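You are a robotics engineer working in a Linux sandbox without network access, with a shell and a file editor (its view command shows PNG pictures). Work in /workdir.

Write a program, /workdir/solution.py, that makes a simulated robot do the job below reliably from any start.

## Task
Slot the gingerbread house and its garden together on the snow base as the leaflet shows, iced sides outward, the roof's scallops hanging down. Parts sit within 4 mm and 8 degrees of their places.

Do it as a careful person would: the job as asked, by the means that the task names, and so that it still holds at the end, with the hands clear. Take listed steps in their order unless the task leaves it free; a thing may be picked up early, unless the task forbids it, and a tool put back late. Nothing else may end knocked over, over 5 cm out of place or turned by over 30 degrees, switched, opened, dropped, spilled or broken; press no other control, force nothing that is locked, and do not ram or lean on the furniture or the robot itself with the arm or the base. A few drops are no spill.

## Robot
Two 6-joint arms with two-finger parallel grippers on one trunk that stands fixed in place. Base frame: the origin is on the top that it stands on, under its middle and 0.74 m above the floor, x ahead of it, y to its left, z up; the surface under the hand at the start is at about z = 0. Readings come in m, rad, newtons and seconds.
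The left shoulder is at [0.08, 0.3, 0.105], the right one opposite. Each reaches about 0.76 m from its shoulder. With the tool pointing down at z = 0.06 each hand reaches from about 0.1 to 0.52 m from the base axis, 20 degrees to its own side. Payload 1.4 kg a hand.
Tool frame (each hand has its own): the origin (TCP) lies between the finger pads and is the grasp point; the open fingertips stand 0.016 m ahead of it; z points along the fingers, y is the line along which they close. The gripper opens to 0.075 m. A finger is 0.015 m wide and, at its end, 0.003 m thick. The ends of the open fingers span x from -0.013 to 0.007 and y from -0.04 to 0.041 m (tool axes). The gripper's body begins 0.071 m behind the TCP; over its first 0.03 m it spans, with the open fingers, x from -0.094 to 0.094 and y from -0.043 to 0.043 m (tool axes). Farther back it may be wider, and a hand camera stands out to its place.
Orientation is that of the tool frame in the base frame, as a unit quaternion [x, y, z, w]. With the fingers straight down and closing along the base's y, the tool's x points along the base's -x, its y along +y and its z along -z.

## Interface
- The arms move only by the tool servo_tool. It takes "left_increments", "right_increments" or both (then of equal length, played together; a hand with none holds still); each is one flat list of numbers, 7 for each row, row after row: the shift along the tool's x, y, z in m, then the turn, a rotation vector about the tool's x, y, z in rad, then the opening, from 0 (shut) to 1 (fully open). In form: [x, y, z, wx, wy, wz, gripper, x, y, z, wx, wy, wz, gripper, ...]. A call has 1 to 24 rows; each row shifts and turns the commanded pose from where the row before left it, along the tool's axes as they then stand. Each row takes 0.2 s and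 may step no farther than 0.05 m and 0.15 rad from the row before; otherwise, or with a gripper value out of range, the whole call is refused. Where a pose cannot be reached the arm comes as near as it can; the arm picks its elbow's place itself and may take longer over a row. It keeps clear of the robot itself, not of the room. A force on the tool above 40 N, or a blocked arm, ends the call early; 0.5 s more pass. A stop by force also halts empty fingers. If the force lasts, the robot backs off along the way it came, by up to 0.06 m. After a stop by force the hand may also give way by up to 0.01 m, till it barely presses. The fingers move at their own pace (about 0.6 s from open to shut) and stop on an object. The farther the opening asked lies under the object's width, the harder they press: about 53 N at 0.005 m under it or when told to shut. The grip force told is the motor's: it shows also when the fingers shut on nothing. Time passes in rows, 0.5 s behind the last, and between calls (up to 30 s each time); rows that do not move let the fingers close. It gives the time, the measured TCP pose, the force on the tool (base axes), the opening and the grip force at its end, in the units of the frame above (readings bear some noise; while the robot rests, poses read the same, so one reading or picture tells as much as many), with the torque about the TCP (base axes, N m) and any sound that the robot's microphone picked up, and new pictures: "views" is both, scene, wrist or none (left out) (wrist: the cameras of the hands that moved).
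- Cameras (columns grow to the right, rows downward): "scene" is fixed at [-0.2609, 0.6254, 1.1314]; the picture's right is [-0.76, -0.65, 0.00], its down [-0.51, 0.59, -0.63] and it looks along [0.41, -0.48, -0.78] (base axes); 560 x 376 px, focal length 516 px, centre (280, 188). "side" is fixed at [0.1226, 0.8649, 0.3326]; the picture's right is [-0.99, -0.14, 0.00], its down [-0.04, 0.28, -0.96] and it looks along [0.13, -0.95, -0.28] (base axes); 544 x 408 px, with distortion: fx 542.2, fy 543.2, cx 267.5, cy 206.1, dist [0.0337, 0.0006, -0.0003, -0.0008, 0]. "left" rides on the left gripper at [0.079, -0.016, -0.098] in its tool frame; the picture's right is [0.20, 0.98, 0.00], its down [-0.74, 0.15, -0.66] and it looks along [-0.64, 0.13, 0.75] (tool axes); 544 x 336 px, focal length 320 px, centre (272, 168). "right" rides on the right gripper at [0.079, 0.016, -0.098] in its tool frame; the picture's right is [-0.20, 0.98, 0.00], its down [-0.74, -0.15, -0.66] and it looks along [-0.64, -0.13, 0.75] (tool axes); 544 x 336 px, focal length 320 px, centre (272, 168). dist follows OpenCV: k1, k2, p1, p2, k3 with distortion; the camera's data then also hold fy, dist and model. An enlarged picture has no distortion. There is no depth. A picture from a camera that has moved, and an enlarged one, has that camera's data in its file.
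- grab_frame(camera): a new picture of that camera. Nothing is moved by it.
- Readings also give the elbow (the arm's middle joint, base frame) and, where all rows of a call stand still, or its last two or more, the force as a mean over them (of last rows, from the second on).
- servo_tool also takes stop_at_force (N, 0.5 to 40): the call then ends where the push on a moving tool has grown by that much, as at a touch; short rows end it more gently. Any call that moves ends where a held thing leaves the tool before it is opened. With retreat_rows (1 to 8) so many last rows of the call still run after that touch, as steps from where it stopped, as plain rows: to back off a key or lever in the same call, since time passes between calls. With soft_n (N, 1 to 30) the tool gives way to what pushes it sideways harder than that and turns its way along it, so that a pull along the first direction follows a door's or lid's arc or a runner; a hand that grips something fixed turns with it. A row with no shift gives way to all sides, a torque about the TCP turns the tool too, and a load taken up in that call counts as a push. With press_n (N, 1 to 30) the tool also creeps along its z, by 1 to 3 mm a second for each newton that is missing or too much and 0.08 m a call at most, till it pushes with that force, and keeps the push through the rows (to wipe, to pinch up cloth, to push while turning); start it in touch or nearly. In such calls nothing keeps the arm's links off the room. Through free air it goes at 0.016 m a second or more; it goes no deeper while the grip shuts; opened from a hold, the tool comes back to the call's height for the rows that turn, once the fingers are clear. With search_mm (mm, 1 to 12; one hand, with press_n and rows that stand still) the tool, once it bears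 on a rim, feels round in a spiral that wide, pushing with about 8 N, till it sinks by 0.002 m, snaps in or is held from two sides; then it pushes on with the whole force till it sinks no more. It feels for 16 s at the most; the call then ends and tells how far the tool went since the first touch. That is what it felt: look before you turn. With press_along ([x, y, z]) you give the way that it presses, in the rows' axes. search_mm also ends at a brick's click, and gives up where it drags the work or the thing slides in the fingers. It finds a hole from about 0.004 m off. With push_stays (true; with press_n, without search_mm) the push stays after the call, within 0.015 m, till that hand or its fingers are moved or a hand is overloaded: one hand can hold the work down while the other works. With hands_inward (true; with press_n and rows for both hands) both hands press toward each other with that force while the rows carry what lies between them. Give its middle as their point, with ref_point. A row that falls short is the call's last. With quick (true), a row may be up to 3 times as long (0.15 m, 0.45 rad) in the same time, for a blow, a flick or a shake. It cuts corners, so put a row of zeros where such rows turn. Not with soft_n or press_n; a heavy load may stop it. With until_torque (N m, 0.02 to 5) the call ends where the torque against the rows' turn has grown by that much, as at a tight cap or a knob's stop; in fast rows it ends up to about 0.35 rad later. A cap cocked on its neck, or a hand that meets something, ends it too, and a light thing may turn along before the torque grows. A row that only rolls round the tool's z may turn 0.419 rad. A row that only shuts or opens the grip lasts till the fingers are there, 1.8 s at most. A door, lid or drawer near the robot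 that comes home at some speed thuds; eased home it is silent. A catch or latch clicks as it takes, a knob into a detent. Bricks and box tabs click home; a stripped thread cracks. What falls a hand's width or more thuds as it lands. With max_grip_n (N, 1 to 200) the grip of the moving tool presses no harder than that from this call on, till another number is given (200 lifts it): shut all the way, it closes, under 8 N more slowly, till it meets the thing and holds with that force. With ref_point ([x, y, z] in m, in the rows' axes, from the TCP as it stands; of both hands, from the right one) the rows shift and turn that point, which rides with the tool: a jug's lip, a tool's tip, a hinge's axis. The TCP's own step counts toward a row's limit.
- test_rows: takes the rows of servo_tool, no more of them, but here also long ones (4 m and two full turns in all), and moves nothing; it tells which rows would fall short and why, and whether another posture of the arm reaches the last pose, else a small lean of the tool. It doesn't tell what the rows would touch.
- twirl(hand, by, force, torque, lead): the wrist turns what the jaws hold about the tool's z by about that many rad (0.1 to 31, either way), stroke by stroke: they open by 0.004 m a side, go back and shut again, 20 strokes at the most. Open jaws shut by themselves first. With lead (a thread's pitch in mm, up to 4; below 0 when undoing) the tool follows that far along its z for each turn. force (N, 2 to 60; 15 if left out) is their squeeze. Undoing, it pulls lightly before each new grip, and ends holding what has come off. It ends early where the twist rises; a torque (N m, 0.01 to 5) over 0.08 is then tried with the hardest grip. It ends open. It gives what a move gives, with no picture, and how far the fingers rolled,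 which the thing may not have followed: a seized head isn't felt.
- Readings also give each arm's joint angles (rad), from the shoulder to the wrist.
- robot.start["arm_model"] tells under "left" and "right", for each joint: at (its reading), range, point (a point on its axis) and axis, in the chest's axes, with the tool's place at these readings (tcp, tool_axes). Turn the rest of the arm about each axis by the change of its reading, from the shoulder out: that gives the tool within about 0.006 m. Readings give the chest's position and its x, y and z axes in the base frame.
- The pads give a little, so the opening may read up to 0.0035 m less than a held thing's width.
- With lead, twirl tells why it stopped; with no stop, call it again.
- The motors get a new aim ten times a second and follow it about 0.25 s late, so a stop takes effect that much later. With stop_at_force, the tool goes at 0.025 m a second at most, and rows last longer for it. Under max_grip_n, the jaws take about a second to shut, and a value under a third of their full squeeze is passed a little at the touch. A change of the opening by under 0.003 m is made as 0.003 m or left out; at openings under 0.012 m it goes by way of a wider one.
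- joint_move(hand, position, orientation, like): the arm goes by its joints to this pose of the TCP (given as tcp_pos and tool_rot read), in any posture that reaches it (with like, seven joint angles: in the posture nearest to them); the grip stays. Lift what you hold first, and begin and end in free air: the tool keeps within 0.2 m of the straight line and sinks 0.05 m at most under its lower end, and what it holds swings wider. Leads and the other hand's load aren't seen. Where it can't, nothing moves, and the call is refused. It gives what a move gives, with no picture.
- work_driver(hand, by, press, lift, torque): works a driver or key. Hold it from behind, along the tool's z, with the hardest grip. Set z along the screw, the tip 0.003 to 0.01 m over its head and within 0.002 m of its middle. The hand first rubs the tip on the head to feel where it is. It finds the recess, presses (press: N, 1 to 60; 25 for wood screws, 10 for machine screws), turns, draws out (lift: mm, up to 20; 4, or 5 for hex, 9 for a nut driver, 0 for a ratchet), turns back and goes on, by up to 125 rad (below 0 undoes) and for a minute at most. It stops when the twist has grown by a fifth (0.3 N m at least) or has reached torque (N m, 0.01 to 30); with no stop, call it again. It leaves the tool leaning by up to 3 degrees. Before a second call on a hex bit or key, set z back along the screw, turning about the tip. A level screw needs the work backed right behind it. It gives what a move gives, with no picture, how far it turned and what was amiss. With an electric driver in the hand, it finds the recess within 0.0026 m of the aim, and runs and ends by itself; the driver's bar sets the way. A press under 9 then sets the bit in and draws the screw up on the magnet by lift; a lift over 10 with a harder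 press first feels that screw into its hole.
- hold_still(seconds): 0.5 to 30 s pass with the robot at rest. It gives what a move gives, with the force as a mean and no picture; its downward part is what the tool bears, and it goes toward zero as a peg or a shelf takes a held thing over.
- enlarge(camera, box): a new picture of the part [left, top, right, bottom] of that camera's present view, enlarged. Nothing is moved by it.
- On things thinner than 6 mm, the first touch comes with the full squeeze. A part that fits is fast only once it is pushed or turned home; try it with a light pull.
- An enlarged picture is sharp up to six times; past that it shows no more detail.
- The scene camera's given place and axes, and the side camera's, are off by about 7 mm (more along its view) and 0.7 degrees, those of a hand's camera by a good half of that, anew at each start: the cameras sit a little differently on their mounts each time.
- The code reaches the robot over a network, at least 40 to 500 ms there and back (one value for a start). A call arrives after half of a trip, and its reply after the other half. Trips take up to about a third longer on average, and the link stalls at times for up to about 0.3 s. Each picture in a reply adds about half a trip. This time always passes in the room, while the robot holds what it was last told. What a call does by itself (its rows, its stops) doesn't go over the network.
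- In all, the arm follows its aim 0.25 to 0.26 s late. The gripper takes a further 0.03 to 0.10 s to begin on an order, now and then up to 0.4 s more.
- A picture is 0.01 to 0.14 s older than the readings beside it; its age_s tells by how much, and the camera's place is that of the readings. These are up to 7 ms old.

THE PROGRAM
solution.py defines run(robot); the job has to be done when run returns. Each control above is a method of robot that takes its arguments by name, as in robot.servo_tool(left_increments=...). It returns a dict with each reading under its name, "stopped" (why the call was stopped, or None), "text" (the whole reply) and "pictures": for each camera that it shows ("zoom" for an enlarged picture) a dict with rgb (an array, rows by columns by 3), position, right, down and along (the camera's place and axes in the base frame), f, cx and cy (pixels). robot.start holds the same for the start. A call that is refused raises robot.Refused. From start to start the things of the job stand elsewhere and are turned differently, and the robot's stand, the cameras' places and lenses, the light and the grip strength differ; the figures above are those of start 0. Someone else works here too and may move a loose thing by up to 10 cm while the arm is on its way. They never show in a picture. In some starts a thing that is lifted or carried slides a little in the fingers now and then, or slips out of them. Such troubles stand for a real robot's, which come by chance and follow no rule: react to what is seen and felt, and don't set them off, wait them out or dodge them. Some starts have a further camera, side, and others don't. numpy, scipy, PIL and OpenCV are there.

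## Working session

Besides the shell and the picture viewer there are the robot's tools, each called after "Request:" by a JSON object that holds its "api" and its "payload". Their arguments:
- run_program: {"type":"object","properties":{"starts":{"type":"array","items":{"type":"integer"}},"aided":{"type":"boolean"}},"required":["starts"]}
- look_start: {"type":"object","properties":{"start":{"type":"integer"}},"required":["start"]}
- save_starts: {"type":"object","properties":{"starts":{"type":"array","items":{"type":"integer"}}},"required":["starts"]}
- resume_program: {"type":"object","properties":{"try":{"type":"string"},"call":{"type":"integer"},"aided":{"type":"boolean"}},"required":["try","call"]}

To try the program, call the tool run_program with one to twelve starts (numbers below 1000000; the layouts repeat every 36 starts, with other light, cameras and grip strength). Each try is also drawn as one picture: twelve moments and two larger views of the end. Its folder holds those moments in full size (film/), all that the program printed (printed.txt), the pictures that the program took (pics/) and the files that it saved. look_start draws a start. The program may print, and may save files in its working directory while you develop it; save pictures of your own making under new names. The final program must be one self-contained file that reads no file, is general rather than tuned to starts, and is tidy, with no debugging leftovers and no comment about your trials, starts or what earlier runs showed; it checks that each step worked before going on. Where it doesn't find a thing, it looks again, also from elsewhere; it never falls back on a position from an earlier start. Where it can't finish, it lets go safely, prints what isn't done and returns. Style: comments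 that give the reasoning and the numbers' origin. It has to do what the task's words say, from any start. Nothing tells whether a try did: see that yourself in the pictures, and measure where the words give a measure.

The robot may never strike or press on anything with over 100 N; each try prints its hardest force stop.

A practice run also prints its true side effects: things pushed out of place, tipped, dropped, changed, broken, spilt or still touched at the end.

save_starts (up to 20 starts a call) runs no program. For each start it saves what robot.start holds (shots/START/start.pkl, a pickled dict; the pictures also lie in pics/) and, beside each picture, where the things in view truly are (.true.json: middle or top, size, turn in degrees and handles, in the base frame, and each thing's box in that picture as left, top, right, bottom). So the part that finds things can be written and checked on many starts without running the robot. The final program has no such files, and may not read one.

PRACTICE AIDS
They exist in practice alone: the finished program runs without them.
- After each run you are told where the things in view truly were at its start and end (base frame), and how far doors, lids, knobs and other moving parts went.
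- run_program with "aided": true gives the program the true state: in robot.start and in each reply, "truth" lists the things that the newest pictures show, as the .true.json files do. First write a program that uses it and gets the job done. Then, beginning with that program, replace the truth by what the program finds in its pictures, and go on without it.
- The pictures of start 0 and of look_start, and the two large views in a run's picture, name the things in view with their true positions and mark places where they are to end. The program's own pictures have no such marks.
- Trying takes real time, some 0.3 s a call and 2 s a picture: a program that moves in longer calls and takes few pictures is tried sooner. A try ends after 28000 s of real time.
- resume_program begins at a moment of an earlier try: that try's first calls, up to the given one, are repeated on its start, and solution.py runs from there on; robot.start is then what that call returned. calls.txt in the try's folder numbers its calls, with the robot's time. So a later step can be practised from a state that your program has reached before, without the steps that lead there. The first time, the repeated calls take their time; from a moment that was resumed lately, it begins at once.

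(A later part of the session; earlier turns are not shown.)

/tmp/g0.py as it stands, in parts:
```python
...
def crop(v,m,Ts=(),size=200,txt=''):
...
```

View /tmp/f.jpg

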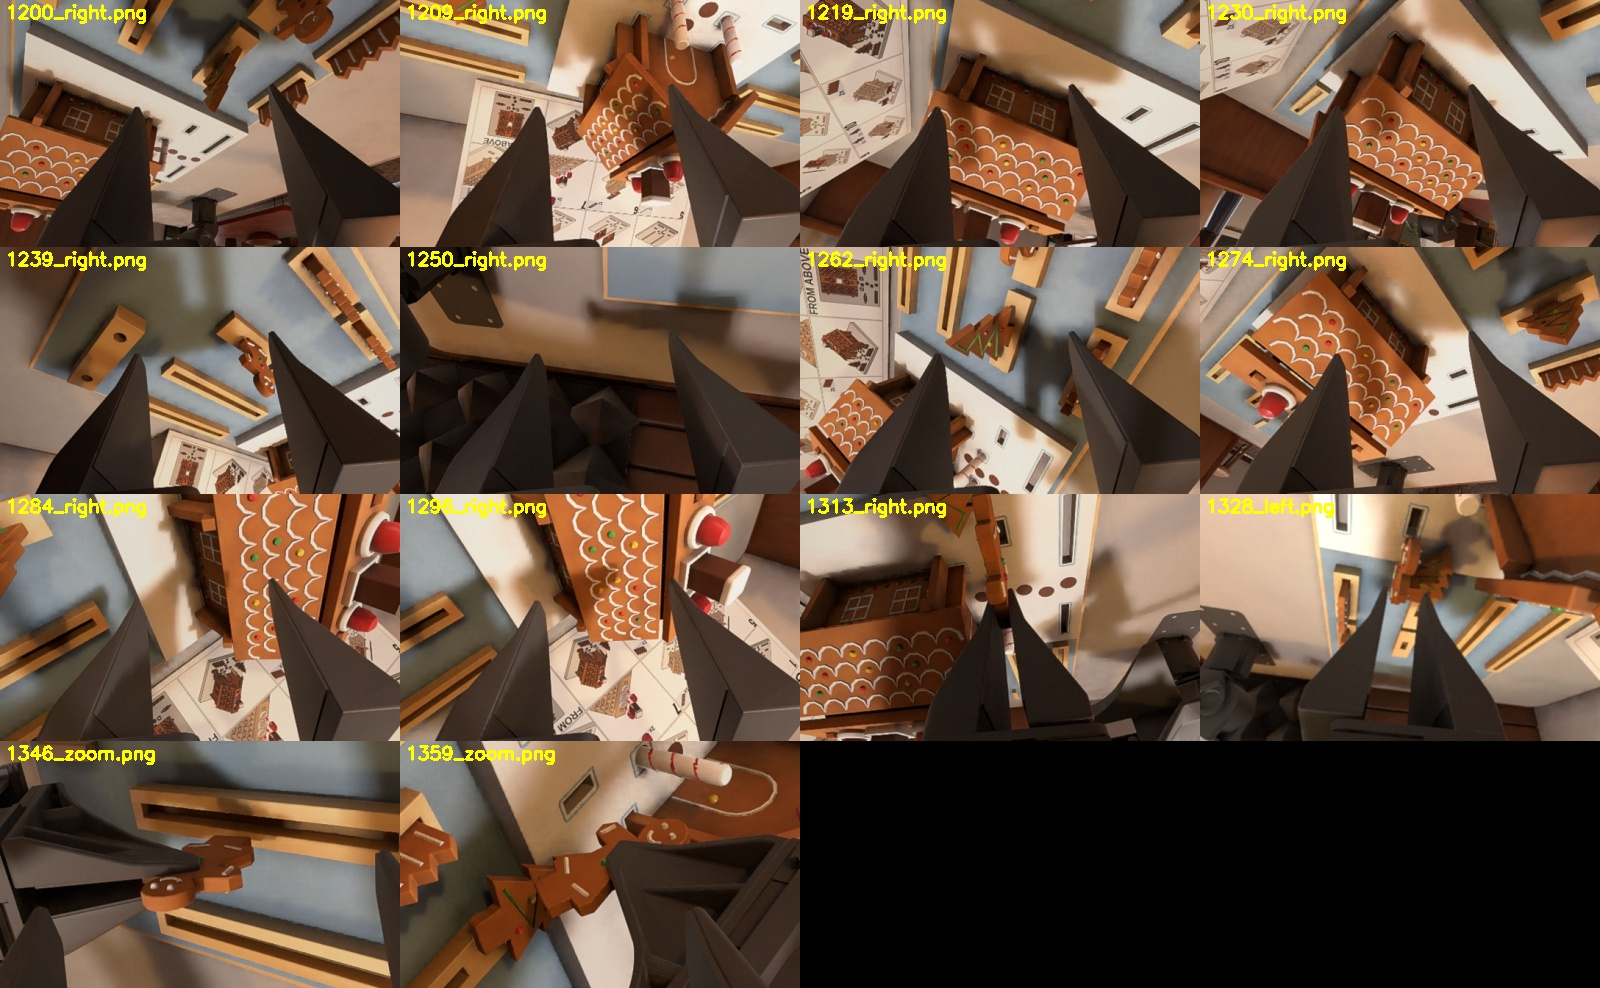

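```bash
cd /workdir/dev; sed -n 252,306p job.py; sed -n 140,165p cell.py; sed -n 279,397p cell.py; cd /workdir; python3 - <<'E'
from PIL import Image
p='runs/077_start30/pics/'
ims=[]
for n,b in (('1124_left',(200,20,380,220)),('1167_left',(200,20,380,220)),('1154_right',(160,30,340,230)),('1197_right',(200,20,380,220)),('1262_right',(170,20,350,220)),('1274_right',(364,0,544,200))):
    ims.append(Image.open(p+n+'.png').crop(b).resize((450,500),Image.LANCZOS))
S=Image.new('RGB',(1350,1000))
for i,m in enumerate(ims): S.paste(m,(i%3*450,i//3*500))
S.save('/tmp/f.jpg',quality=88)
E
```

```text
            arm.slide(stage)
        arm.open_to(leg.opening)
        part.T = upright(part)

    def take(self, leg):
        """Slides the open fingers round the part and grips it, in a way that will do at the leg's other end too."""
        arm, part = leg.arm, leg.part

        def miss():
            return np.linalg.norm((arm.tool() - self.aim(leg))[:3, 3])
        if upright(part) is part.T:
            arm.slide(self.aim(leg))
        else:
            self.stand_up(leg)
        if miss() > 0.007:
            leg.blame = 3
            raise Stopped('the hand is held up')
        self.fit([self.picture(arm.hand)], self.resting(part))
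        for _ in range(3):
            arm.settle(self.aim(leg), np.zeros(3), 0.0012)
            arm.relax()
            if miss() < 0.004:
                if not self.close(leg):
                    raise Lost(part)
                # The pads centre the part and turn it flat between them.
                off = twist(inv(arm.tool()) @ part.T @ leg.grasp) * (1, 0, 1, 0, 1, 0)
                arm.seat = screw(off) @ inv(leg.grasp)
                if np.isfinite(self.options(leg, leg.place).min()):
                    arm.held = part
                    return
                arm.open_to(leg.opening)
        leg.blame = 3
        raise Stopped('the hand does not get a good grip')

    @contextmanager
    def holding(self, leg):
        """Grips a part. Whatever happens then, the hand ends open and drawn back."""
        arm, self.snapshots = leg.arm, []
        self.approach(leg)
        try:
            self.take(leg)
            yield
        finally:
            self.scenery()
            arm.held = None
            arm.open_to(leg.opening)
            with suppress(NoWay):
                arm.slide(arm.withdrawn(arm.tool(), leg.back))

    def lift(self, leg):
        """Draws the held part out of its slot. One that leans there comes out along its own height, and a loose one
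        is drawn away from whatever it lies beside."""
        arm, part = leg.arm, leg.part
        up = upright(part)[:3, 2] if part.T[2, 2] > 0.97 else np.array([0, 0, 1])
        if part.name in SWEETS and not leg.origin.entry:
        usual = fitted(0).support()
        if usual < 0.4 and (wide := fitted(arm.ASTRAY)).support() > max(usual + 0.15, 0.5):
            arm.covariance[30:, 30:] += arm.ASTRAY
            arm.learn(arm.body.T, wide.spread(arm.body))

    @staticmethod
    def resting(part, T=None):
        """The tie of a part that waits to be taken, where it is thought to be or at T."""
        T = part.T if T is None else T
        if part.name not in SWEETS and T[2, 2] > 0.95:
            return Tie(part, None, T, STANDING)
        # Nothing in a picture tells how a round thing is turned, so that is not left to chance.
        spread = LYING[:5] + [0.002] if part.name == 'gumdrop' and abs(T[2, 2]) > 0.95 else LYING
        return Tie(part, None, T, spread, inv(T) @ shift(move(T, part.shape.middle)))

    def attitudes(self, part):
        """Ties for the part as it is thought to rest, and for all that its colours can't tell from that. A gumdrop
        is plain red and about as tall as wide: it may as well stand on either end, or lie any way round."""
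        if part.name != 'gumdrop':
            return [self.resting(part)]
        turns = np.array([np.eye(4), turn(1, np.pi), *turn(2, np.arange(12) * np.pi / 6) @ turn(1, np.pi / 2)])
        poses = shift(move(part.T, part.shape.middle)) @ turns @ shift(-part.shape.middle)
        rise = move(part.T, part.shape.corners)[:, 2].min() - move(poses, part.shape.corners)[..., 2].min(1)
        return [self.resting(part, T) for T in (part.T, *shift(np.outer(rise, (0, 0, 1))) @ poses)]

    def find_eye(self, arm, pictures):
    def snapshot(self, arm, points, facings, distance):
        """Takes a picture from a vantage and keeps it, with the robot as it stands in it."""
        self.watch(arm, points, np.array(facings), distance=distance)
        view = self.picture(arm.hand)
        self.fit([view])
        robot = self.hiders()
        self.snapshots.append((view.fix(), robot))
        return view

    def onlooker(self, point):
        """The arm on this point's side, with the other one out of its way."""
        arm = self.arms['left' if point[1] > HOUSE_Y / 1000 else 'right']
        self.make_room(arm)
        return arm

    def study(self, kind, T):
        """Takes and gives two close snapshots of where a part should be, the second across the first.
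        A gumdrop's ends differ by only 3 mm in radius, so for it they are enlarged as well."""
        points = move(T, SKINS[kind][::len(SKINS[kind]) // 8 + 1])
        arm, taken = self.onlooker(points.mean(0)), []
        facings = [(np.cos(a), np.sin(a), 1) for a in np.arange(8) * np.pi / 4]
        for _ in range(2):
            x, y, _ = self.snapshot(arm, points, facings, (0.2, 0.35)).T[:3, 3] - points.mean(0)
            facings = [(y, -x, np.hypot(x, y)), (-y, x, np.hypot(x, y))]
            taken.append(self.snapshots[-1])
            if kind == 'gumdrop':
                taken.append((self.picture(arm.hand, points).fix(), self.hiders()))
        return taken

    def glances(self, part, snapshots):
        """Snapshots, beside what would be in them without this part."""
        others = [self.room] + self.kit + [other for other in self.parts if other is not part]
        return [Glance(view, others + robot) for view, robot in snapshots]

    def likeness(self, part, snapshots):
        """How far the colours bear out that the part is where it is thought to be: from -1 (gone) to 1."""
        return vote(self.glances(part, snapshots), part.shape.spots(80), part.T)

    def polish(self, focus, snapshots):
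        """Fits a part's edges in snapshots, and tells how well it shows."""
        part = focus.thing
        things = self.kit + [other for other in self.parts if other is not part] + [part]
        share = fit_part([(view, things + robot) for view, robot in snapshots], focus)[1]
        if share < 0.35:
            part.T = focus.T
        return share

    def weigh(self, part, guesses, snapshots, head_start=0.1):
        """Fits the part in the snapshots from each of these ties, and keeps what edges and colours together favour.
        The first guess is the likeliest, so it has a head start. Gives the share of edges and the likeness."""
        results = []
        for guess in guesses:
            part.T = guess.T
            share, likeness = self.polish(guess, snapshots), self.likeness(part, snapshots)
            results.append((share + likeness + head_start * (not results), share, likeness, part.T))
        _, share, likeness, part.T = max(results, key=lambda result: result[0])
        return share, likeness

    def has_toppled(self, part, snapshots):
        """Whether this is a gumdrop that fits clearly better turned by over 45 degrees from how it is thought to rest."""
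        thought = part.T
        if part.name == 'gumdrop':
            self.weigh(part, self.attitudes(part), snapshots)
        seen, part.T = part.T, thought
        return seen[:3, 2] @ thought[:3, 2] < 0.7

    def spot(self, part, likely, allowed):
        """The pose that the snapshots' colours favour most for a part, and its vote. Besides the `likely` poses it is
        tried all over the table, standing and lying, and then ever closer to the three best spots.
        `allowed` tells for points of the table whether the part's middle may be there."""
        glances, shape = self.glances(part, self.snapshots), part.shape
        attitudes = turn(1, np.array([0, 0.5, -0.5]) * np.pi) @ shift(-shape.middle)

        def tried(draws, attitude, count):
            spots = shape.spots(count)
            poses = grounded(shift(draws * (1, 1, 0)) @ turn(2, draws[:, 2]) @ attitudes[attitude], spots[0])
            return poses, vote(glances, spots, poses) - ~allowed(draws[:, :2])
        points = GRID[::3, ::3].reshape(-1, 2)
        scores = tried(np.c_[points, RANDOM.uniform(-np.pi, np.pi, len(points))], RANDOM.integers(0, 3, len(points)), 30)[1]
        found = list(zip(vote(glances, shape.spots(80), likely) + 0.05 - ~allowed(move(likely, shape.middle)[:, :2]), likely))
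        for _ in range(3):
            best, attitude = np.r_[points[scores.argmax()], 0], RANDOM.integers(0, 3, 3000)
            scores[np.linalg.norm(points - best[:2], axis=1) < 0.03] = -2
            reach = np.array([0.4 * np.ptp(shape.corners)] * 2 + [np.pi])
            for narrowing in (1, 0.25, 0.08):
                draws = best + narrowing * reach * RANDOM.uniform(-1, 1, (len(attitude), 3))
                poses, votes = tried(draws, attitude, 80)
                best, attitude = draws[votes.argmax()], np.full(400, attitude[votes.argmax()])
            found.append((votes.max(), poses[votes.argmax()]))
        return max(found, key=lambda entry: entry[0])

    def find(self, part, likely):
        """Looks for a part from more and more outlooks, the nearest first. Whatever has its colours is studied closely,
        and is believed only if it has its edges too: the board's rim or a shadow may get a good vote."""
        last = part.T
        outlooks = sorted(OUTLOOKS, key=lambda point: np.linalg.norm(point - last[:3, 3]))
        ruled_out = np.zeros((0, 2))
        if not self.snapshots:
            self.study(part.name, last)
            # A part that slips out mostly drops into the slot below it. Its edges tell that better than its colours.
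            if part.name not in SWEETS:
                near = likely[np.linalg.norm((likely - last)[:, :3, 3], axis=1) < 0.05]
                share, likeness = self.weigh(part, [self.resting(part, T) for T in near], self.snapshots)
                if share > SEEN and likeness > -0.1:
                    return True
                part.T = last
        while outlooks and len(ruled_out) < 6:
            score, T = self.spot(part, likely, lambda points: (cdist(points, ruled_out) > 0.015).all(1))
            if score > 0.25:
                middle = move(T, part.shape.middle)[None, :2]
                closeups = self.study(part.name, T)
                score, part.T = self.spot(part, likely, lambda points: cdist(points, middle)[:, 0] < 0.03)
                if score > 0.15 and self.weigh(part, self.attitudes(part), closeups, 0)[0] > SEEN:
                    return True
                part.T, ruled_out = last, np.vstack([ruled_out, middle])
            else:
                point = outlooks.pop(0)
                self.snapshot(self.onlooker(point), point[None], [(0, 0, 1)], (0.25, 0.4))
        return False
```

```bash
cd /workdir/dev; grep -n "def " arm.py; sed -n '/def open_to/,$p' arm.py
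```

```text
12:def gripper_balls(hand, opening):
25:def gripper_shape(opening):
67:    def __init__(self, robot, hand):
79:    def read(self, reply):
99:    def weight_torques(self, q):
107:    def friction(self, q):
110:    def frames(self, q):
117:    def tool(self, errors=None):
123:    def joints(self, T):
129:    def destination(self, T):
134:    def withdrawn(self, T, distance):
142:    def doubt(self):
148:    def learn(self, T, covariance):
155:    def forget(self):
160:    def balls(self, q, opening, sway=0.0):
169:    def holds(self):
173:    def load(self):
177:    def send(self, commands, **options):
193:    def play_rows(self, rows, **options):
202:    def hear(self, reply):
207:    def follow(self, path):
220:    def slide(self, T, step=0.004):
226:    def trace(self, poses):
237:    def settle(self, T, point, within=0.001, tries=6):
252:    def wrist_plan(self, T, points):
264:    def align(self, T, points, within, tries=10):
279:    def dip(self, depth, point):
287:    def relax(self):
297:    def open_to(self, width):
303:    def open_wide(self):
307:    def clamp(self, force):
312:    def pinch(self, width, squeeze):
    def open_to(self, width):
        clamped, self.grip = self.grip == 0, min(1.0, width / 0.075)
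        self.send([self.q] * 3)
        if clamped:
            self.send([self.q] * 2, max_grip_n=200)

    def open_wide(self):
        if self.grip < 1:
            self.open_to(0.075)

    def clamp(self, force):
        """Shuts the fingers on a hard thing with this force, which holds till they open."""
        self.grip = 0.0
        self.send([self.q] * 10, max_grip_n=force)

    def pinch(self, width, squeeze):
        """Closes to about `squeeze` under a thing's width and returns the force. The full grip would break gingerbread,
        and so may the first touch under max_grip_n. The fingers act as a spring of 5 N a mm. They go by whole mm from
        where they are, and squeeze hard if they stall short of what is asked, so no more than the width is asked for."""
        wanted = (width - squeeze) * 1000
        if wanted > 12:
            # An order of 2 mm is made as 3 mm, which leaves the last mm for the squeeze.
            self.open_to((wanted + 3) / 1000)
            if self.opening * 1000 > wanted + 2.3 and self.squeeze < 1:
                self.open_to(self.opening - 0.0021)
        else:
            # At the narrow end they go by 2 mm, so the order is rounded down. A second row eases it, too little to move them.
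            start = self.opening * 1000
            aim = 2 * (start + round(wanted / 2 - start))
            asked = (aim + 0.5, min(aim + 1.35, width * 1000 + 0.3))
            self.grip = asked[1] / 75
            # A row that stands still would wait for the fingers.
            self.play_rows([[0, 0, z, 0, 0, 0, mm / 75] for z, mm in zip((0.0002, -0.0002), asked)])
        return self.squeeze
```

View /tmp/f.jpg

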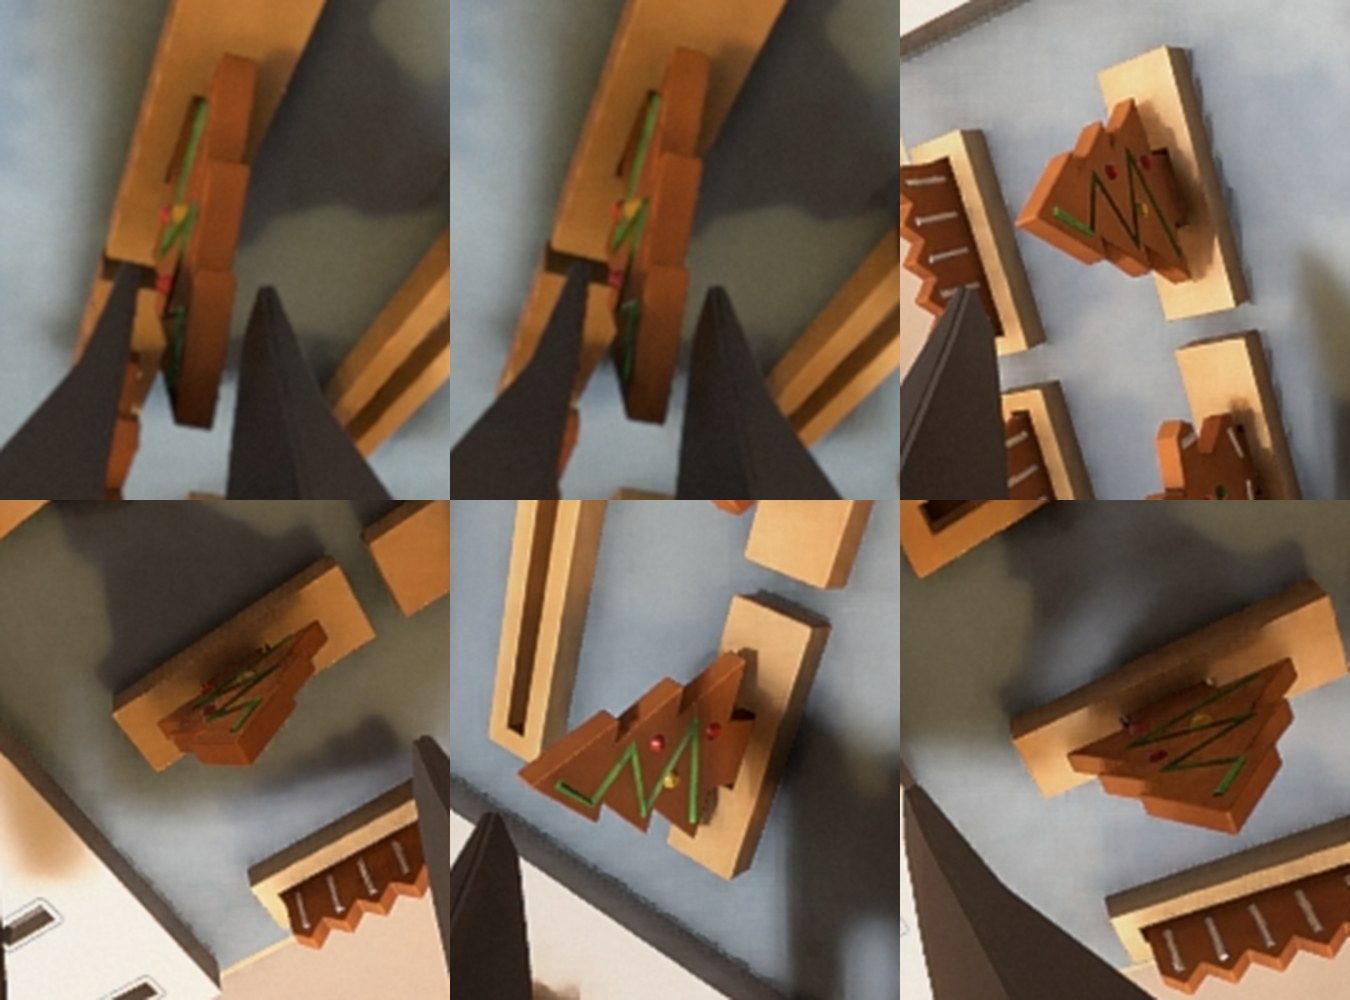

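```bash
cd /workdir/dev; sed -n 79,98p arm.py; sed -n 169,296p arm.py; grep -n "STANDING\|LYING =\|SEEN =" *.py | head; sed -n '/^def fit_part/,/^def /p' vision.py; cat off.py; ls /workdir/runs/077_start30; ls /workdir/runs/077_start30/film; cat /workdir/runs/077_start30/pics/1262_right.json
```

```text
    def read(self, reply):
        """The joint angles are told in steps of 0.1 degrees; the places of tool and elbow (0.1 mm) refine them."""
        hand = self.hand
        q = np.delete(reply[hand + '_joint angles'], 2)
        self.measured = pose(Rot.from_quat(reply[hand + '_tool_rot']).as_matrix(), reply[hand + '_tcp_pos'])
        frames = links(hand, q)
        axes, origins = joint_axes(hand, frames), frames[:, :3, 3]
        J = np.vstack([np.cross(axes, origins[6] - origins[:6]).T * 8, axes.T,
                       np.cross(axes, origins[2] - origins[:6]).T * (8, 8, 0, 0, 0, 0), np.eye(6)])
        miss = np.r_[(self.measured[:3, 3] - origins[6]) * 8, twist(self.measured @ inv(frames[6]))[3:],
                     (reply[hand + '_elbow'] - origins[2]) * 8, np.zeros(6)]
        q = q + np.linalg.lstsq(J, miss, rcond=None)[0]
        if self.q is not None:
            self.play = np.clip(self.play + (q - self.q) / self.PLAY, -1, 1)
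        was_holding = self.held and self.holds()
        self.q, self.opening, self.force = q, reply[hand + '_opening'], np.array(reply[hand + '_wrist_force'])
        self.squeeze = reply[hand + '_finger_force']
        if was_holding:
            self.last_felt = self.tool() @ self.seat

    def holds(self):
        """Whether something is between the closed fingers. Shut on nothing, they would show a force too."""
        return self.squeeze > 0.6 and self.opening > 0.004

    def load(self):
        """Points on what the hand holds, in the tool's frame."""
        return move(self.seat, SKINS[self.held.name]) if self.held else None

    def send(self, commands, **options):
        """Plays commanded joint angles, one a row. The robot rounds increments to 4 places, so that is done here too."""
        if np.isnan(commands).any():
            raise NoWay('out of reach')
        rows = []
        for q in commands:
            target = links(self.hand, np.clip(q, LOW + 0.01, HIGH - 0.01))[6]
            step = twist(inv(self.command) @ target)
            count = int(max(np.linalg.norm(step[:3]) / 0.048, np.linalg.norm(step[3:]) / 0.145)) + 1  # within a row's limits
            for T in between(self.command, target, count):
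                row = twist(inv(self.command) @ T).round(4)
                self.command = self.command @ screw(row)
                rows.append([*row, self.grip])
        self.order = np.array(commands[-1])
        self.play_rows(rows, **options)

    def play_rows(self, rows, **options):
        for k in range(0, len(rows), 24):
            reply = self.robot.servo_tool(**{self.hand + '_increments': np.ravel(rows[k:k + 24]).tolist()}, **options)
            self.hear(reply)
            if reply['stopped'] or 'out of reach' in reply['text']:
                self.command, self.order = self.measured, self.q
                self.relax()
                raise Stopped(reply['stopped'] or 'out of reach')

    def hear(self, reply):
        """Both arms take in every reply, since the idle one creeps."""
        self.read(reply)
        self.partner.read(reply)

    def follow(self, path):
        """Leads the joints along a path, each command ahead of its joint by the friction."""
        commands, last, friction = [], self.q, self.friction(path[-1])
        if np.abs(path[-1] - last).max() > self.FAR:
            self.forget()
        for q in path:
            self.heading = np.where(np.abs(q - last) > 0.0003, np.sign(q - last), self.heading)
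            self.play = np.clip(self.play + (q - last) / self.PLAY, -1, 1)
            commands.append(q + friction * self.heading)
            last = q
        self.q = last
        self.send(commands)

    def slide(self, T, step=0.004):
        """Moves the tool on a straight line, by about `step` a row."""
        way = twist(inv(self.tool()) @ T)
        count = int(max(np.linalg.norm(way[:3]), 0.15 * np.linalg.norm(way[3:])) / step) + 1
        self.trace(between(self.tool(), T, count))

    def trace(self, poses):
        path = np.array([self.joints(T) for T in poses])
        if slack(path).min() < 0:
            raise NoWay('out of reach')
        way = np.diff(np.vstack([self.q + self.errors[2] * self.play, path]), axis=0)
        play, steps = self.play, []
        for q, step in zip(path, way):
            play = np.where(np.abs(step) > 0.0015, np.sign(step), play)
            steps.append(q - self.errors[2] * play)
        self.follow(steps)

    def settle(self, T, point, within=0.001, tries=6):
        """Nudges the joints till `point` (in the tool's frame) and the tool's axes are where T puts them.
        A joint that is right is left slack; one that sticks gets a little more each time."""
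        extra = np.zeros(6)
        for k in range(tries + 1):
            miss = twist(inv(self.tool() @ shift(point)) @ T @ shift(point))
            error = self.joints(T) - self.q - self.errors[2] * self.play
            if k == tries or (np.linalg.norm(miss[:3]) < within and np.linalg.norm(miss[3:]) < 8 * within):
                return miss
            way = np.sign(error) * (np.abs(error) > 0.0012)
            before = self.q
            nudge = error - self.errors[2] * (way - self.play) + way * (self.friction(self.q) + extra)
            self.send([self.q + nudge * np.abs(way)])
            extra = np.where((way * (self.q - before) < 0.6 * np.abs(error)) & (way != 0), extra + 0.002, 0)

    def wrist_plan(self, T, points):
        """For `points` (in the tool's frame) to come where T puts them: the turns of the shoulder and the three wrist
        joints, how far each of those moves the points sideways, and the sideways miss if only the shoulder turns."""
        frames, now = self.frames(self.q), move(self.tool(), points)
        J = np.cross(joint_axes(self.hand, frames)[:, None], now - frames[:6, None, :3, 3])[[1, 3, 4, 5]]
        miss = move(T, points) - now
        A, b = (np.concatenate([x[..., :2].reshape(*x.shape[:-2], -1), 5 * x[..., 2].mean(-1)[..., None]], -1)
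                for x in (J, miss))
        turns = np.linalg.solve(A @ A.T + 1e-4 * np.eye(4), A @ b)
        left = (miss - J[0] * miss[:, 2].mean() / J[0, :, 2].mean())[:, :2]
        return turns, np.abs(turns) * np.linalg.norm(J[..., :2], axis=2).max(1), np.linalg.norm(left, axis=1).max()

    def align(self, T, points, within, tries=10):
        """Aims the points at their places below. A joint can't take a small step, as it jumps once it breaks free.
        So the wrist joints that are off are drawn back and run up to their mark anew, while all others keep still."""
        for _ in range(tries):
            turns, effects, miss = self.wrist_plan(T, points)
            if miss < within:
                return
            joints = 3 + np.nonzero(effects[1:] >= min(0.6 * within, effects[1:].max()))[0]
            marks = (self.q + self.errors[2] * (self.play - 1))[joints] + turns[joints - 2]
            rows = np.tile(self.order, (5, 1))
            rows[:, joints] = marks + np.outer((0, 0, 1, 1, 0), self.run_up[joints]) - np.outer((1, 1, 0, 0, 0), 0.032)
            self.send(rows)
            self.play[joints] = 1
            self.run_up[joints] = np.clip(self.run_up[joints] + 0.4 * (marks - self.q[joints]), 0.005, 0.03)

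    def dip(self, depth, point):
        """Lowers a point of the tool (raises it, for a depth below 0) by the shoulder alone, which leaves the aim as it is."""
        frames = self.frames(self.q)
        lever = -np.cross(joint_axes(self.hand, frames)[1], move(frames[6], point) - frames[1, :3, 3])[2]
        rows = np.tile(self.order, (6, 1))
        rows[:, 1] = self.q[1] + (0.021 if depth > 0 else -0.027) + depth / lever * np.linspace(-0.25, 1, 6)
        self.send(rows)

    def relax(self):
        """Lets the joints go slack where they are. Close to itself the robot cuts rows short, at times without telling,
        and all later rows then lie off by as much. An order by pose, not by increments, puts that right."""
        here = links(self.hand, self.q)[6]
        with suppress(self.robot.Refused):
            self.hear(self.robot.joint_move(hand=self.hand, position=here[:3, 3].tolist(),
                                            orientation=Rot.from_matrix(here[:3, :3]).as_quat().tolist(),
                                            like=np.insert(self.q, 2, 0).tolist()))
            self.command, self.order = here, self.q

cell.py:11:STANDING = [0.001, 0.002, 0.0003, 0.005, 0.03, 0.012]  # the play of a part in a rack
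cell.py:12:LYING = [0.003, 0.003, 0.00015, 0.01, 0.01, 0.1]  # a loose part on the ground
cell.py:150:            return Tie(part, None, T, STANDING)
vision.py:6:SEEN = 0.45  # a fit is believed from this share of edges on; chance gives up to about 0.35
def fit_part(scenes, focus, ties=(), upsets=()):
    """A fit in which one part matters, whose tie is `focus`. If few of its edges are found, it is sought again farther
    afield, and then as if it had been turned by each of the `upsets`. That finds chance likenesses too, so it has to do
    clearly better."""
    things = [tie.thing for tie in (focus, *ties)]
    before, bar = [thing.T for thing in things], -1
    for k, upset in enumerate(focus.about @ np.array([np.eye(4), np.eye(4), *upsets]) @ inv(focus.about)):
        for thing, T in zip(things, [before[0] @ upset, *before[1:]]):
            thing.T = T
        fit = Fit(scenes, [focus.loosened(upset) if k else focus, *ties]).run()
        share = fit.support(focus.thing)
        if share > bar:
            best_fit, best_share, poses = fit, share, [thing.T for thing in things]
            bar = share if k else max(SEEN, share + 0.15)
        if best_share > (0.4 if k == 1 else 0.55):
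            break
    for thing, T in zip(things, poses):
        thing.T = T
    return best_fit, best_share


class Glance:
    """A picture beside what the model expects in it, to tell by colour what else is there. It works on every other pixel.
    The first of the things is the room. What lies beyond it, or has no known colour, is left out."""

    def __init__(self, view, things):
        self.view, caster = view, Caster(view, things)
        pixels = np.stack(np.meshgrid(*(np.arange(0.0, n - 1, 2) for n in view.size)), -1)
        faces, depth = caster.cast(pixels)
        hidden = cv2.dilate((caster.unknown[faces] | (faces < 0)).astype(np.uint8), np.ones((5, 5))) > 0
        self.depth = np.where(hidden, 0, depth)
        seen, self.expected = Probes.emphasise(view.sample(pixels, 0.7)), Probes.emphasise(caster.colours[faces])
        # The kit, or the table where little of the kit shows, gives the light's brightness and cast.
        kit = ~hidden & (caster.owners[faces] > 0)
        known = kit if kit.mean() > 0.08 else ~hidden
        self.seen = seen - (np.median((seen - self.expected)[known], axis=0) if known.any() else 0)
        # The model may be a pixel or two off.
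        self.misfit = np.min([self.distance(self.seen, np.roll(self.expected, (i, j), (0, 1)))
                              for i in (-1, 1) for j in (-1, 1)], 0)

    @staticmethod
    def distance(seen, colour):
        """A squared distance of colours. Shade and gloss change a colour's brightness and purity much, its hue little."""
        hue, brighter = colour[..., 1:] @ (1, 1j) + 1e-6, (seen - colour)[..., 0]
        off = (seen - colour)[..., 1:] @ (1, 1j) * np.abs(hue) / hue
        return ((brighter / np.where(brighter > 0, 0.45, 0.7)) ** 2 + (off.real / (0.13 + 0.12 * np.abs(hue))) ** 2
                + (off.imag / 0.06) ** 2)

    def votes(self, spots, poses):
        """For each pose of a shape's spots: the sum of votes (1: it looks like the shape, -1: like what else would be
        there) and their weight, which is about 1 for a shape in full view against another colour."""
        points, normals, materials = spots
        world = move(poses, points)
        px, z = self.view.project(world)
        column, row = np.moveaxis(np.rint(np.clip(px, -2, self.view.size) / 2).astype(int), -1, 0)
        inside = (row >= 0) & (row < len(self.depth)) & (column >= 0) & (column < self.depth.shape[1]) & (z > 0.03)
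        pixel = row * inside, column * inside
        sight = self.view.T[:3, 3] - world
        facing = (normals @ np.swapaxes(poses[..., :3, :3], -1, -2) * sight).sum(-1) / np.linalg.norm(sight, axis=-1)
        matt, glossy = (Probes.emphasise(np.log(0.8 * np.exp(LOG_COLOUR[materials]) + white)) for white in (0, 40))
        weight = 4 * np.maximum(facing, 0) * (inside & (z < self.depth[pixel] + 0.004))
        weight *= np.minimum(self.distance(self.expected[pixel], matt) / 3, 1)
        own = np.minimum(self.distance(self.seen[pixel], matt), self.distance(self.seen[pixel], glossy))
        return (weight * np.tanh((np.minimum(self.misfit[pixel], 9) - own) / 3)).mean(-1), weight.mean(-1)


def vote(glances, spots, poses):
# offline helper: a fake robot from a saved start
from dbg import *
class FakeRobot: pass
def fake(s):
    r=FakeRobot();r.start=pickle.load(open(f'/workdir/shots/{s}/start.pkl','rb'))
    c=Builder(r);c.locate(r.start['pictures']);return c
import dbg
from v import sheet
def refit(d,n):
    c,views,a,k=load(f'/workdir/runs/{d}/f{n:03d}.pkl',FakeRobot())
    return c,views,a,k
def wire(view,things,box,scale,only=None):
    """crop with thin model edges"""
    x0,y0,x1,y1=box
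    im=cv2.resize(np.ascontiguousarray(view.rgb[y0:y1,x0:x1,::-1]),None,fx=scale,fy=scale,interpolation=cv2.INTER_CUBIC)
    pts,al,ow=Probes.edge_points(view,things,.35,[])
    px,z=view.project(pts);ok=(px>(x0,y0)).all(1)&(px<(x1,y1)).all(1)&(z>.02);px=px[ok];z=z[ok]
    dep=Caster(view,things).cast(px[:,None]+np.array([[.03,.02],[-.03,-.02],[.02,-.03],[-.02,.03]]))[1].max(1)
    for q in px[dep>z-.0012]: cv2.circle(im,tuple(np.rint(((q-(x0,y0)+.5)*scale-.5)*16).astype(int)),10,(0,255,0),-1,cv2.LINE_AA,4)
    return im
calls.txt
film
film.png
pics
printed.txt
solution.py
00_0s.png
01_58s.png
02_217s.png
03_340s.png
04_647s.png
05_984s.png
06_1346s.png
07_1666s.png
08_2289s.png
09_2817s.png
10_3658s.png
11_4031s.png
{"position": [0.2109, -0.1899, 0.1954], "right": [-0.8005, -0.1644, -0.5764], "down": [-0.4397, 0.8146, 0.3783], "along": [0.4073, 0.5562, -0.7244], "f": 320.5, "cx": 272.0, "cy": 168.0, "age_s": 0.036}
```

```bash
cd /workdir/dev; sed -n 1,131p cell.py; sed -n '/^class View/,/^class /p' shape.py vision.py | head -60; sed -n '/^class Tie/,/^def fit_part/p' vision.py | head -90; ls /workdir/shots
```

```text
from plan import *
from contextlib import contextmanager, suppress
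#--
# ---------------------------------------------------------------------------------------------------------------
# The work cell: where everything is, how that is seen, and how the arms get about.
# Spreads are in m along x, y, z and in rad about them.
# ---------------------------------------------------------------------------------------------------------------
FIXED_CAMERA_DOUBT = [0.006, 0.006, 0.012, 0.01, 0.01, 0.01]  # the data sheet's 7 mm and 0.7 degrees
HAND_CAMERA_DOUBT = [0.003, 0.003, 0.007, 0.005, 0.005, 0.005]
STAND_DOUBT = [0.012, 0.012, 0.0005, 0.0005, 0.0005, 0.035]  # what the grid in Cell.locate leaves open
STANDING = [0.001, 0.002, 0.0003, 0.005, 0.03, 0.012]  # the play of a part in a rack
LYING = [0.003, 0.003, 0.00015, 0.01, 0.01, 0.1]  # a loose part on the ground
PARKED = np.array([(swing, -0.45, elbow, 1.1, np.pi / 2, 0) for swing in (0, -0.3, -0.6) for elbow in (1.95, 1.45)])
OUTLOOKS = np.array([(x, y, 0.03) for x in (0.22, 0.33, 0.45) for y in (-0.37, -0.2, 0.025, 0.22, 0.39)])
# A loose part that hasn't been found yet may lie anywhere in this layer.
BLANKET = Thing('blanket', Shape().box(50, 600, -520, 560, 0, 35, 'unknown').done())


class Cell:
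    def __init__(self, robot):
        self.robot = robot
        self.arms = {hand: Arm(robot, hand) for hand in SIDE}
        self.arms['left'].partner, self.arms['right'].partner = self.arms['right'], self.arms['left']
        self.kit = [Thing(kind, SHAPES[kind]) for kind in ('base', 'board')]
        self.parts = [Thing(kind, SHAPES[kind], T) for kind, T in RACKED]
        self.stand, self.room = Thing('stand', POLE, rough=True), Thing('room', ROOM)
        self.snapshots = []

    def scenery(self):
        """All that a camera may see, with the arms and what they hold where they are now."""
        things = self.kit + self.parts + [self.stand]
        for arm in self.arms.values():
            arm.body.T, arm.body.shape = arm.tool(), gripper_shape(arm.opening)
            frames = arm.frames(arm.q)
            things += [arm.body] + [Thing(arm.hand, shape, frames[k], rough=True) for k, shape in LINK_SHAPES.items()]
            if arm.held:
                arm.held.T = arm.body.T @ arm.seat
        return things

    def hiders(self):
        """A copy of the robot as it stands now, for what it hides in a picture."""
        return [Thing(thing.name, thing.shape, thing.T, rough=True) for thing in self.scenery() if thing.rough]

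    def fixtures(self, arm, spared):
        """All that can't get out of an arm's way, the other arm's foot included, but for one part."""
        foot = Thing('arm', Balls(*(values[:4] for values in arm.partner.balls(PARKED[1], 0))))
        plates = Thing('plates', PLATES, self.stand.T)
        return self.kit + [part for part in self.parts if part is not spared] + [self.stand, self.room, foot, plates]

    def obstacles(self, arm):
        self.scenery()
        other = arm.partner
        bulks = other.balls(other.q, other.opening), (other.tool()[None, :3, 3], np.array([SHY]))
        return self.fixtures(arm, arm.held) + [Thing('arm', Balls(*bulk)) for bulk in bulks]

    def locate(self, pictures):
        """Finds the robot's place in the kit's frame with the fixed cameras: the model's colours are tried at a grid
        of places and turns, and the best of them are refined by their edges."""
        pictures = {name: pictures[name] for name in ('scene', 'side') if name in pictures}
        x, y, yaw = (a.ravel() for a in np.meshgrid(*[np.arange(-0.2, 0.201, 0.0125)] * 2, np.radians(np.arange(-20, 21, 4))))
        middle = np.array([0.35, 0.025, 0])
        places = shift(middle + np.c_[x, y, 0 * x]) @ turn(2, yaw) @ shift(-middle)
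        view = View(pictures['scene'], Thing('camera', None, camera_pose(pictures['scene'])))
        caster = Caster(view, self.kit + self.parts)
        pixels = np.stack(np.meshgrid(*(np.arange(-20.0, n + 20, 3) for n in view.size)), -1).reshape(-1, 2)
        faces, depth = caster.cast(pixels)
        chosen = np.random.default_rng(0).permutation(np.nonzero(faces >= 0)[0])[:600]
        points = view.T[:3, 3] + view.rays(pixels[chosen]) * depth[chosen, None]
        model = Probes.emphasise(caster.colours[faces[chosen]])
        model -= model.mean(0)
        scores = []
        for chunk in np.array_split(places, 12):
            seen = Probes.emphasise(view.sample(view.project(move(chunk, points))[0], 2.0))
            seen -= seen.mean(1, keepdims=True)
            scores.append((seen * model).sum((1, 2)) / np.sqrt((seen ** 2).sum((1, 2)) + 1))
        scores, results = np.concatenate(scores), []
        for _ in range(4):
            best = scores.argmax()
            scores[np.hypot(x - x[best], y - y[best]) < 0.03] = -np.inf
            self.stand_at(inv(places[best]))
            cameras = {name: Thing(name, None, self.stand.T @ camera_pose(picture)) for name, picture in pictures.items()}
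            ties = [Tie(self.stand, None, self.stand.T, STAND_DOUBT, self.stand.T @ shift(middle))]
            ties += [Tie(cameras[name], self.stand, camera_pose(pictures[name]), FIXED_CAMERA_DOUBT) for name in pictures]
            things = self.scenery()
            fit = Fit([(View(picture, cameras[name]), things) for name, picture in pictures.items()], ties).run()
            results.append((fit.support(), self.stand.T))
            if results[-1][0] > 0.5:
                break
        support, T = max(results, key=lambda result: result[0])
        self.stand_at(T)
        return support

    def stand_at(self, T):
        self.stand.T = T
        for arm in self.arms.values():
            arm.stand = T

    def picture(self, hand, points=None):
        """A hand camera's picture, enlarged to hold just these points, but to no less than the model's 0.33 mm a pixel."""
        arm = self.arms[hand]
        whole = View(arm.lens, arm.body, arm.eye)
        if points is not None:
            px, depth = whole.project(points)
            size = whole.size * min(1, max(*((np.ptp(px, axis=0) + 24) / whole.size), 0.00033 * whole.f / depth.mean()))
            corner = np.clip((px.min(0) + px.max(0) - size) / 2, 0, whole.size - size)
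            if size[0] < 0.85 * whole.size[0]:
                box = [int(v) for v in (*corner, *(corner + size))]
                return View(self.robot.enlarge(camera=hand, box=box)['pictures']['zoom'], arm.body, arm.eye)
        return View(self.robot.grab_frame(camera=hand)['pictures'][hand], arm.body, arm.eye)

    def fit(self, views, focus=None, ties=(), touching=None, upsets=()):
        """Fits the tools and the things with ties to the views, and tells how well the part in `focus` shows. An arm
        that is `touching` something bends, so nothing is learnt about it then."""
        arms = {arm: view for view in views for arm in self.arms.values() if view.mount is arm.body}
        for arm, view in arms.items():
            if arm is not touching:
                self.regain(arm, view, focus and focus.thing)
        things = self.scenery()
        scenes = [(view, things) for view in views]
        ties = [*ties, *(Tie(arm.body, None, arm.body.T, arm.doubt()[0] + (arm is touching) * 16 * arm.SCATTER)
                         for arm in arms)]
        fit, share = fit_part(scenes, focus, ties, upsets) if focus else (Fit(scenes, ties).run(), 0)
        for arm in arms:
            if arm is not touching and any(view.mount is arm.body and fit.support(view=view) > SEEN for view in views):
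                arm.learn(arm.body.T, fit.spread(arm.body))
            if arm.held and share > 0.4:
                arm.seat = inv(arm.body.T) @ arm.held.T
        if focus and share < 0.35 and not focus.base:
            focus.thing.T = focus.T
        return share

class View:
    """A picture. Its camera sits at `eye` on the thing `mount`."""

    def __init__(self, picture, mount, eye=np.eye(4)):
        self.mount, self.eye, self.rgb = mount, eye, picture['rgb']
        self.f, self.c = picture['f'], np.array([picture['cx'], picture['cy']]) - 0.5
        self.size = np.array(self.rgb.shape[1::-1])
        if picture.get('dist') is not None:
            lens = np.array([[self.f, 0, self.c[0]], [0, picture.get('fy', self.f), self.c[1]], [0, 0, 1]])
            plain = np.array([[self.f, 0, self.c[0]], [0, self.f, self.c[1]], [0, 0, 1]])
            self.rgb = cv2.undistort(self.rgb, lens, np.array(picture['dist']), None, plain)
        self.log = np.log(self.rgb.astype(np.float32) + 12)

    @property
    def T(self):
        return self.mount.T @ self.eye

    def fix(self):
        """Takes the camera off its mount, so that the picture stays good when the arm has gone on."""
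        self.mount, self.eye = Thing('camera', None, self.T), np.eye(4)
        return self

    def project(self, points):
        p = move(inv(self.T), points)
        return p[..., :2] / np.maximum(p[..., 2:], 1e-4) * self.f + self.c, p[..., 2]

    def rays(self, pixels):
        d = np.concatenate([(pixels - self.c) / self.f, np.ones_like(pixels[..., :1])], -1)
        return d @ self.T[:3, :3].T

    def sample(self, pixels, blur=0.0):
        image = cv2.GaussianBlur(self.log, (0, 0), blur) if blur else self.log
        return cv2.remap(image, pixels.astype(np.float32), None, cv2.INTER_LINEAR, borderMode=cv2.BORDER_REPLICATE)


def camera_pose(picture):
    return pose(Rot.from_matrix(np.array([picture['right'], picture['down'], picture['along']]).T).as_matrix(),
                picture['position'])


class Caster:
class Tie:
    """What is known beforehand: `thing` lies at T in the frame of `base` (None: the kit's), give or take
    `spread` (m and rad, along and about the axes of the frame `about`, given in the thing's own)."""

    def __init__(self, thing, base, T, spread, about=np.eye(4)):
        self.thing, self.base, self.T, self.about = thing, base, T, about
        self.covariance = np.diag(np.square(spread)) if np.ndim(spread) == 1 else spread
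        self.weight = np.linalg.inv(np.linalg.cholesky(self.covariance))

    def loosened(self, upset):
        """This tie with four times the spread, for a thing that has been moved by `upset`."""
        return Tie(self.thing, self.base, self.T @ upset, 16 * self.covariance, self.about)

    def linearise(self, free):
        expected = (self.T if self.base is None else self.base.T @ self.T) @ self.about
        frame = self.thing.T @ self.about
        J = np.zeros((6, 6 * len(free)))
        for k, thing in enumerate(free):
            if thing is self.thing or thing is self.base:
                J[:, 6 * k:6 * k + 6] = adjoint(inv(frame) @ thing.T) * (1 if thing is self.thing else -1)
        return self.weight @ twist(inv(expected) @ frame), self.weight @ J


class Fit:
    """Moves the things and cameras that have ties till the model's edges lie on the pictures' edges.
    `scenes` pairs each view with the things that it may show."""

    def __init__(self, scenes, ties):
        self.scenes, self.ties, self.free = scenes, ties, [tie.thing for tie in ties]
        self.random = np.random.default_rng(0)
        self.probes, self.covariance = [], None

    def prior(self):
        terms = [tie.linearise(self.free) for tie in self.ties]
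        return np.concatenate([t[0] for t in terms]), np.vstack([t[1] for t in terms])

    def step(self, change):
        for k, thing in enumerate(self.free):
            thing.T = thing.T @ screw(change[6 * k:6 * k + 6])

    def probe(self, reaches):
        self.probes = [Probes(view, things, max(reach, 5), max(1.0, reach / 12), self.free)
                       for (view, things), reach in zip(self.scenes, reaches)]

    def search(self, rounds=5, tries=600):
        """Draws poses from the prior and narrows in on those whose edges score best, to get past false minima."""
        r, P = self.prior()
        covariance = np.linalg.inv(P.T @ P)
        lines = [(p, *p.linearise(self.free)) for p in self.probes if len(p.px)]
        mean = np.zeros(len(covariance))
        best = mean
        for k in range(rounds):
            draws = mean + self.random.standard_normal((tries, len(mean))) @ np.linalg.cholesky(covariance).T
            draws[0] = best
            total = -1.5 * ((r + draws @ P.T) ** 2).sum(1)
            for p, at, J in lines:
                width = max(1, 2 * (rounds - k) - 1)
                table = cv2.blur(cv2.dilate(p.score ** 4, np.ones((1, width))), (width, 1))
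                index = np.clip(np.rint((at + draws @ J.T) / (p.STEP * p.scale)).astype(int) + p.count, 0, 2 * p.count)
                total += table[np.arange(len(at)), index].sum(1)
            elite = draws[np.argsort(-total)[:tries // 15]]
            best, mean = elite[0], elite.mean(0)
            covariance = 0.15 * covariance + np.cov(elite.T)
        self.step(best)

    def descend(self, spreads):
        for spread in spreads:
            r, P = self.prior()
            H, g = P.T @ P, P.T @ r
            for p in self.probes:
                if len(p.px):
                    at, J = p.linearise(self.free)
                    found, score = p.peaks(at, spread * p.scale)
                    # Neighbouring points share their errors, so each counts as good to a whole pixel only.
                    w = score ** 4 / (1 + ((found - at) / (spread * p.scale)) ** 2) ** 2 / p.scale ** 2
                    H += J.T @ (J * w[:, None])
                    g += J.T @ (w * (at - found))
            self.covariance = np.linalg.inv(H)
            self.step(-self.covariance @ g)

    def run(self):
        """Goes from coarse to fine, beginning with as many pixels as the ties leave the edges free to be off."""
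        self.probe(np.zeros(len(self.scenes)))
        P = self.prior()[1]
        covariance = np.linalg.inv(P.T @ P)
        slopes = [p.linearise(self.free)[1] for p in self.probes]
        reaches = np.array([np.percentile(np.sqrt(np.sum(J @ covariance * J, 1)), 90) if len(J) else 0 for J in slopes])
        reaches = np.minimum(2.5 * reaches, 60)
        while reaches.max() > 6:
            self.probe(reaches)
0
1
10
11
12
13
14
15
16
17
18
19
2
3
36
37
38
4
45
5
6
7
8
```

Request:
{"api": "save_starts", "payload": {"starts": [30]}}

```text
shots/30: start.pkl, pics/000_scene.true.json, pics/000_right.true.json, pics/000_left.true.json, pics/000_side.true.json
```

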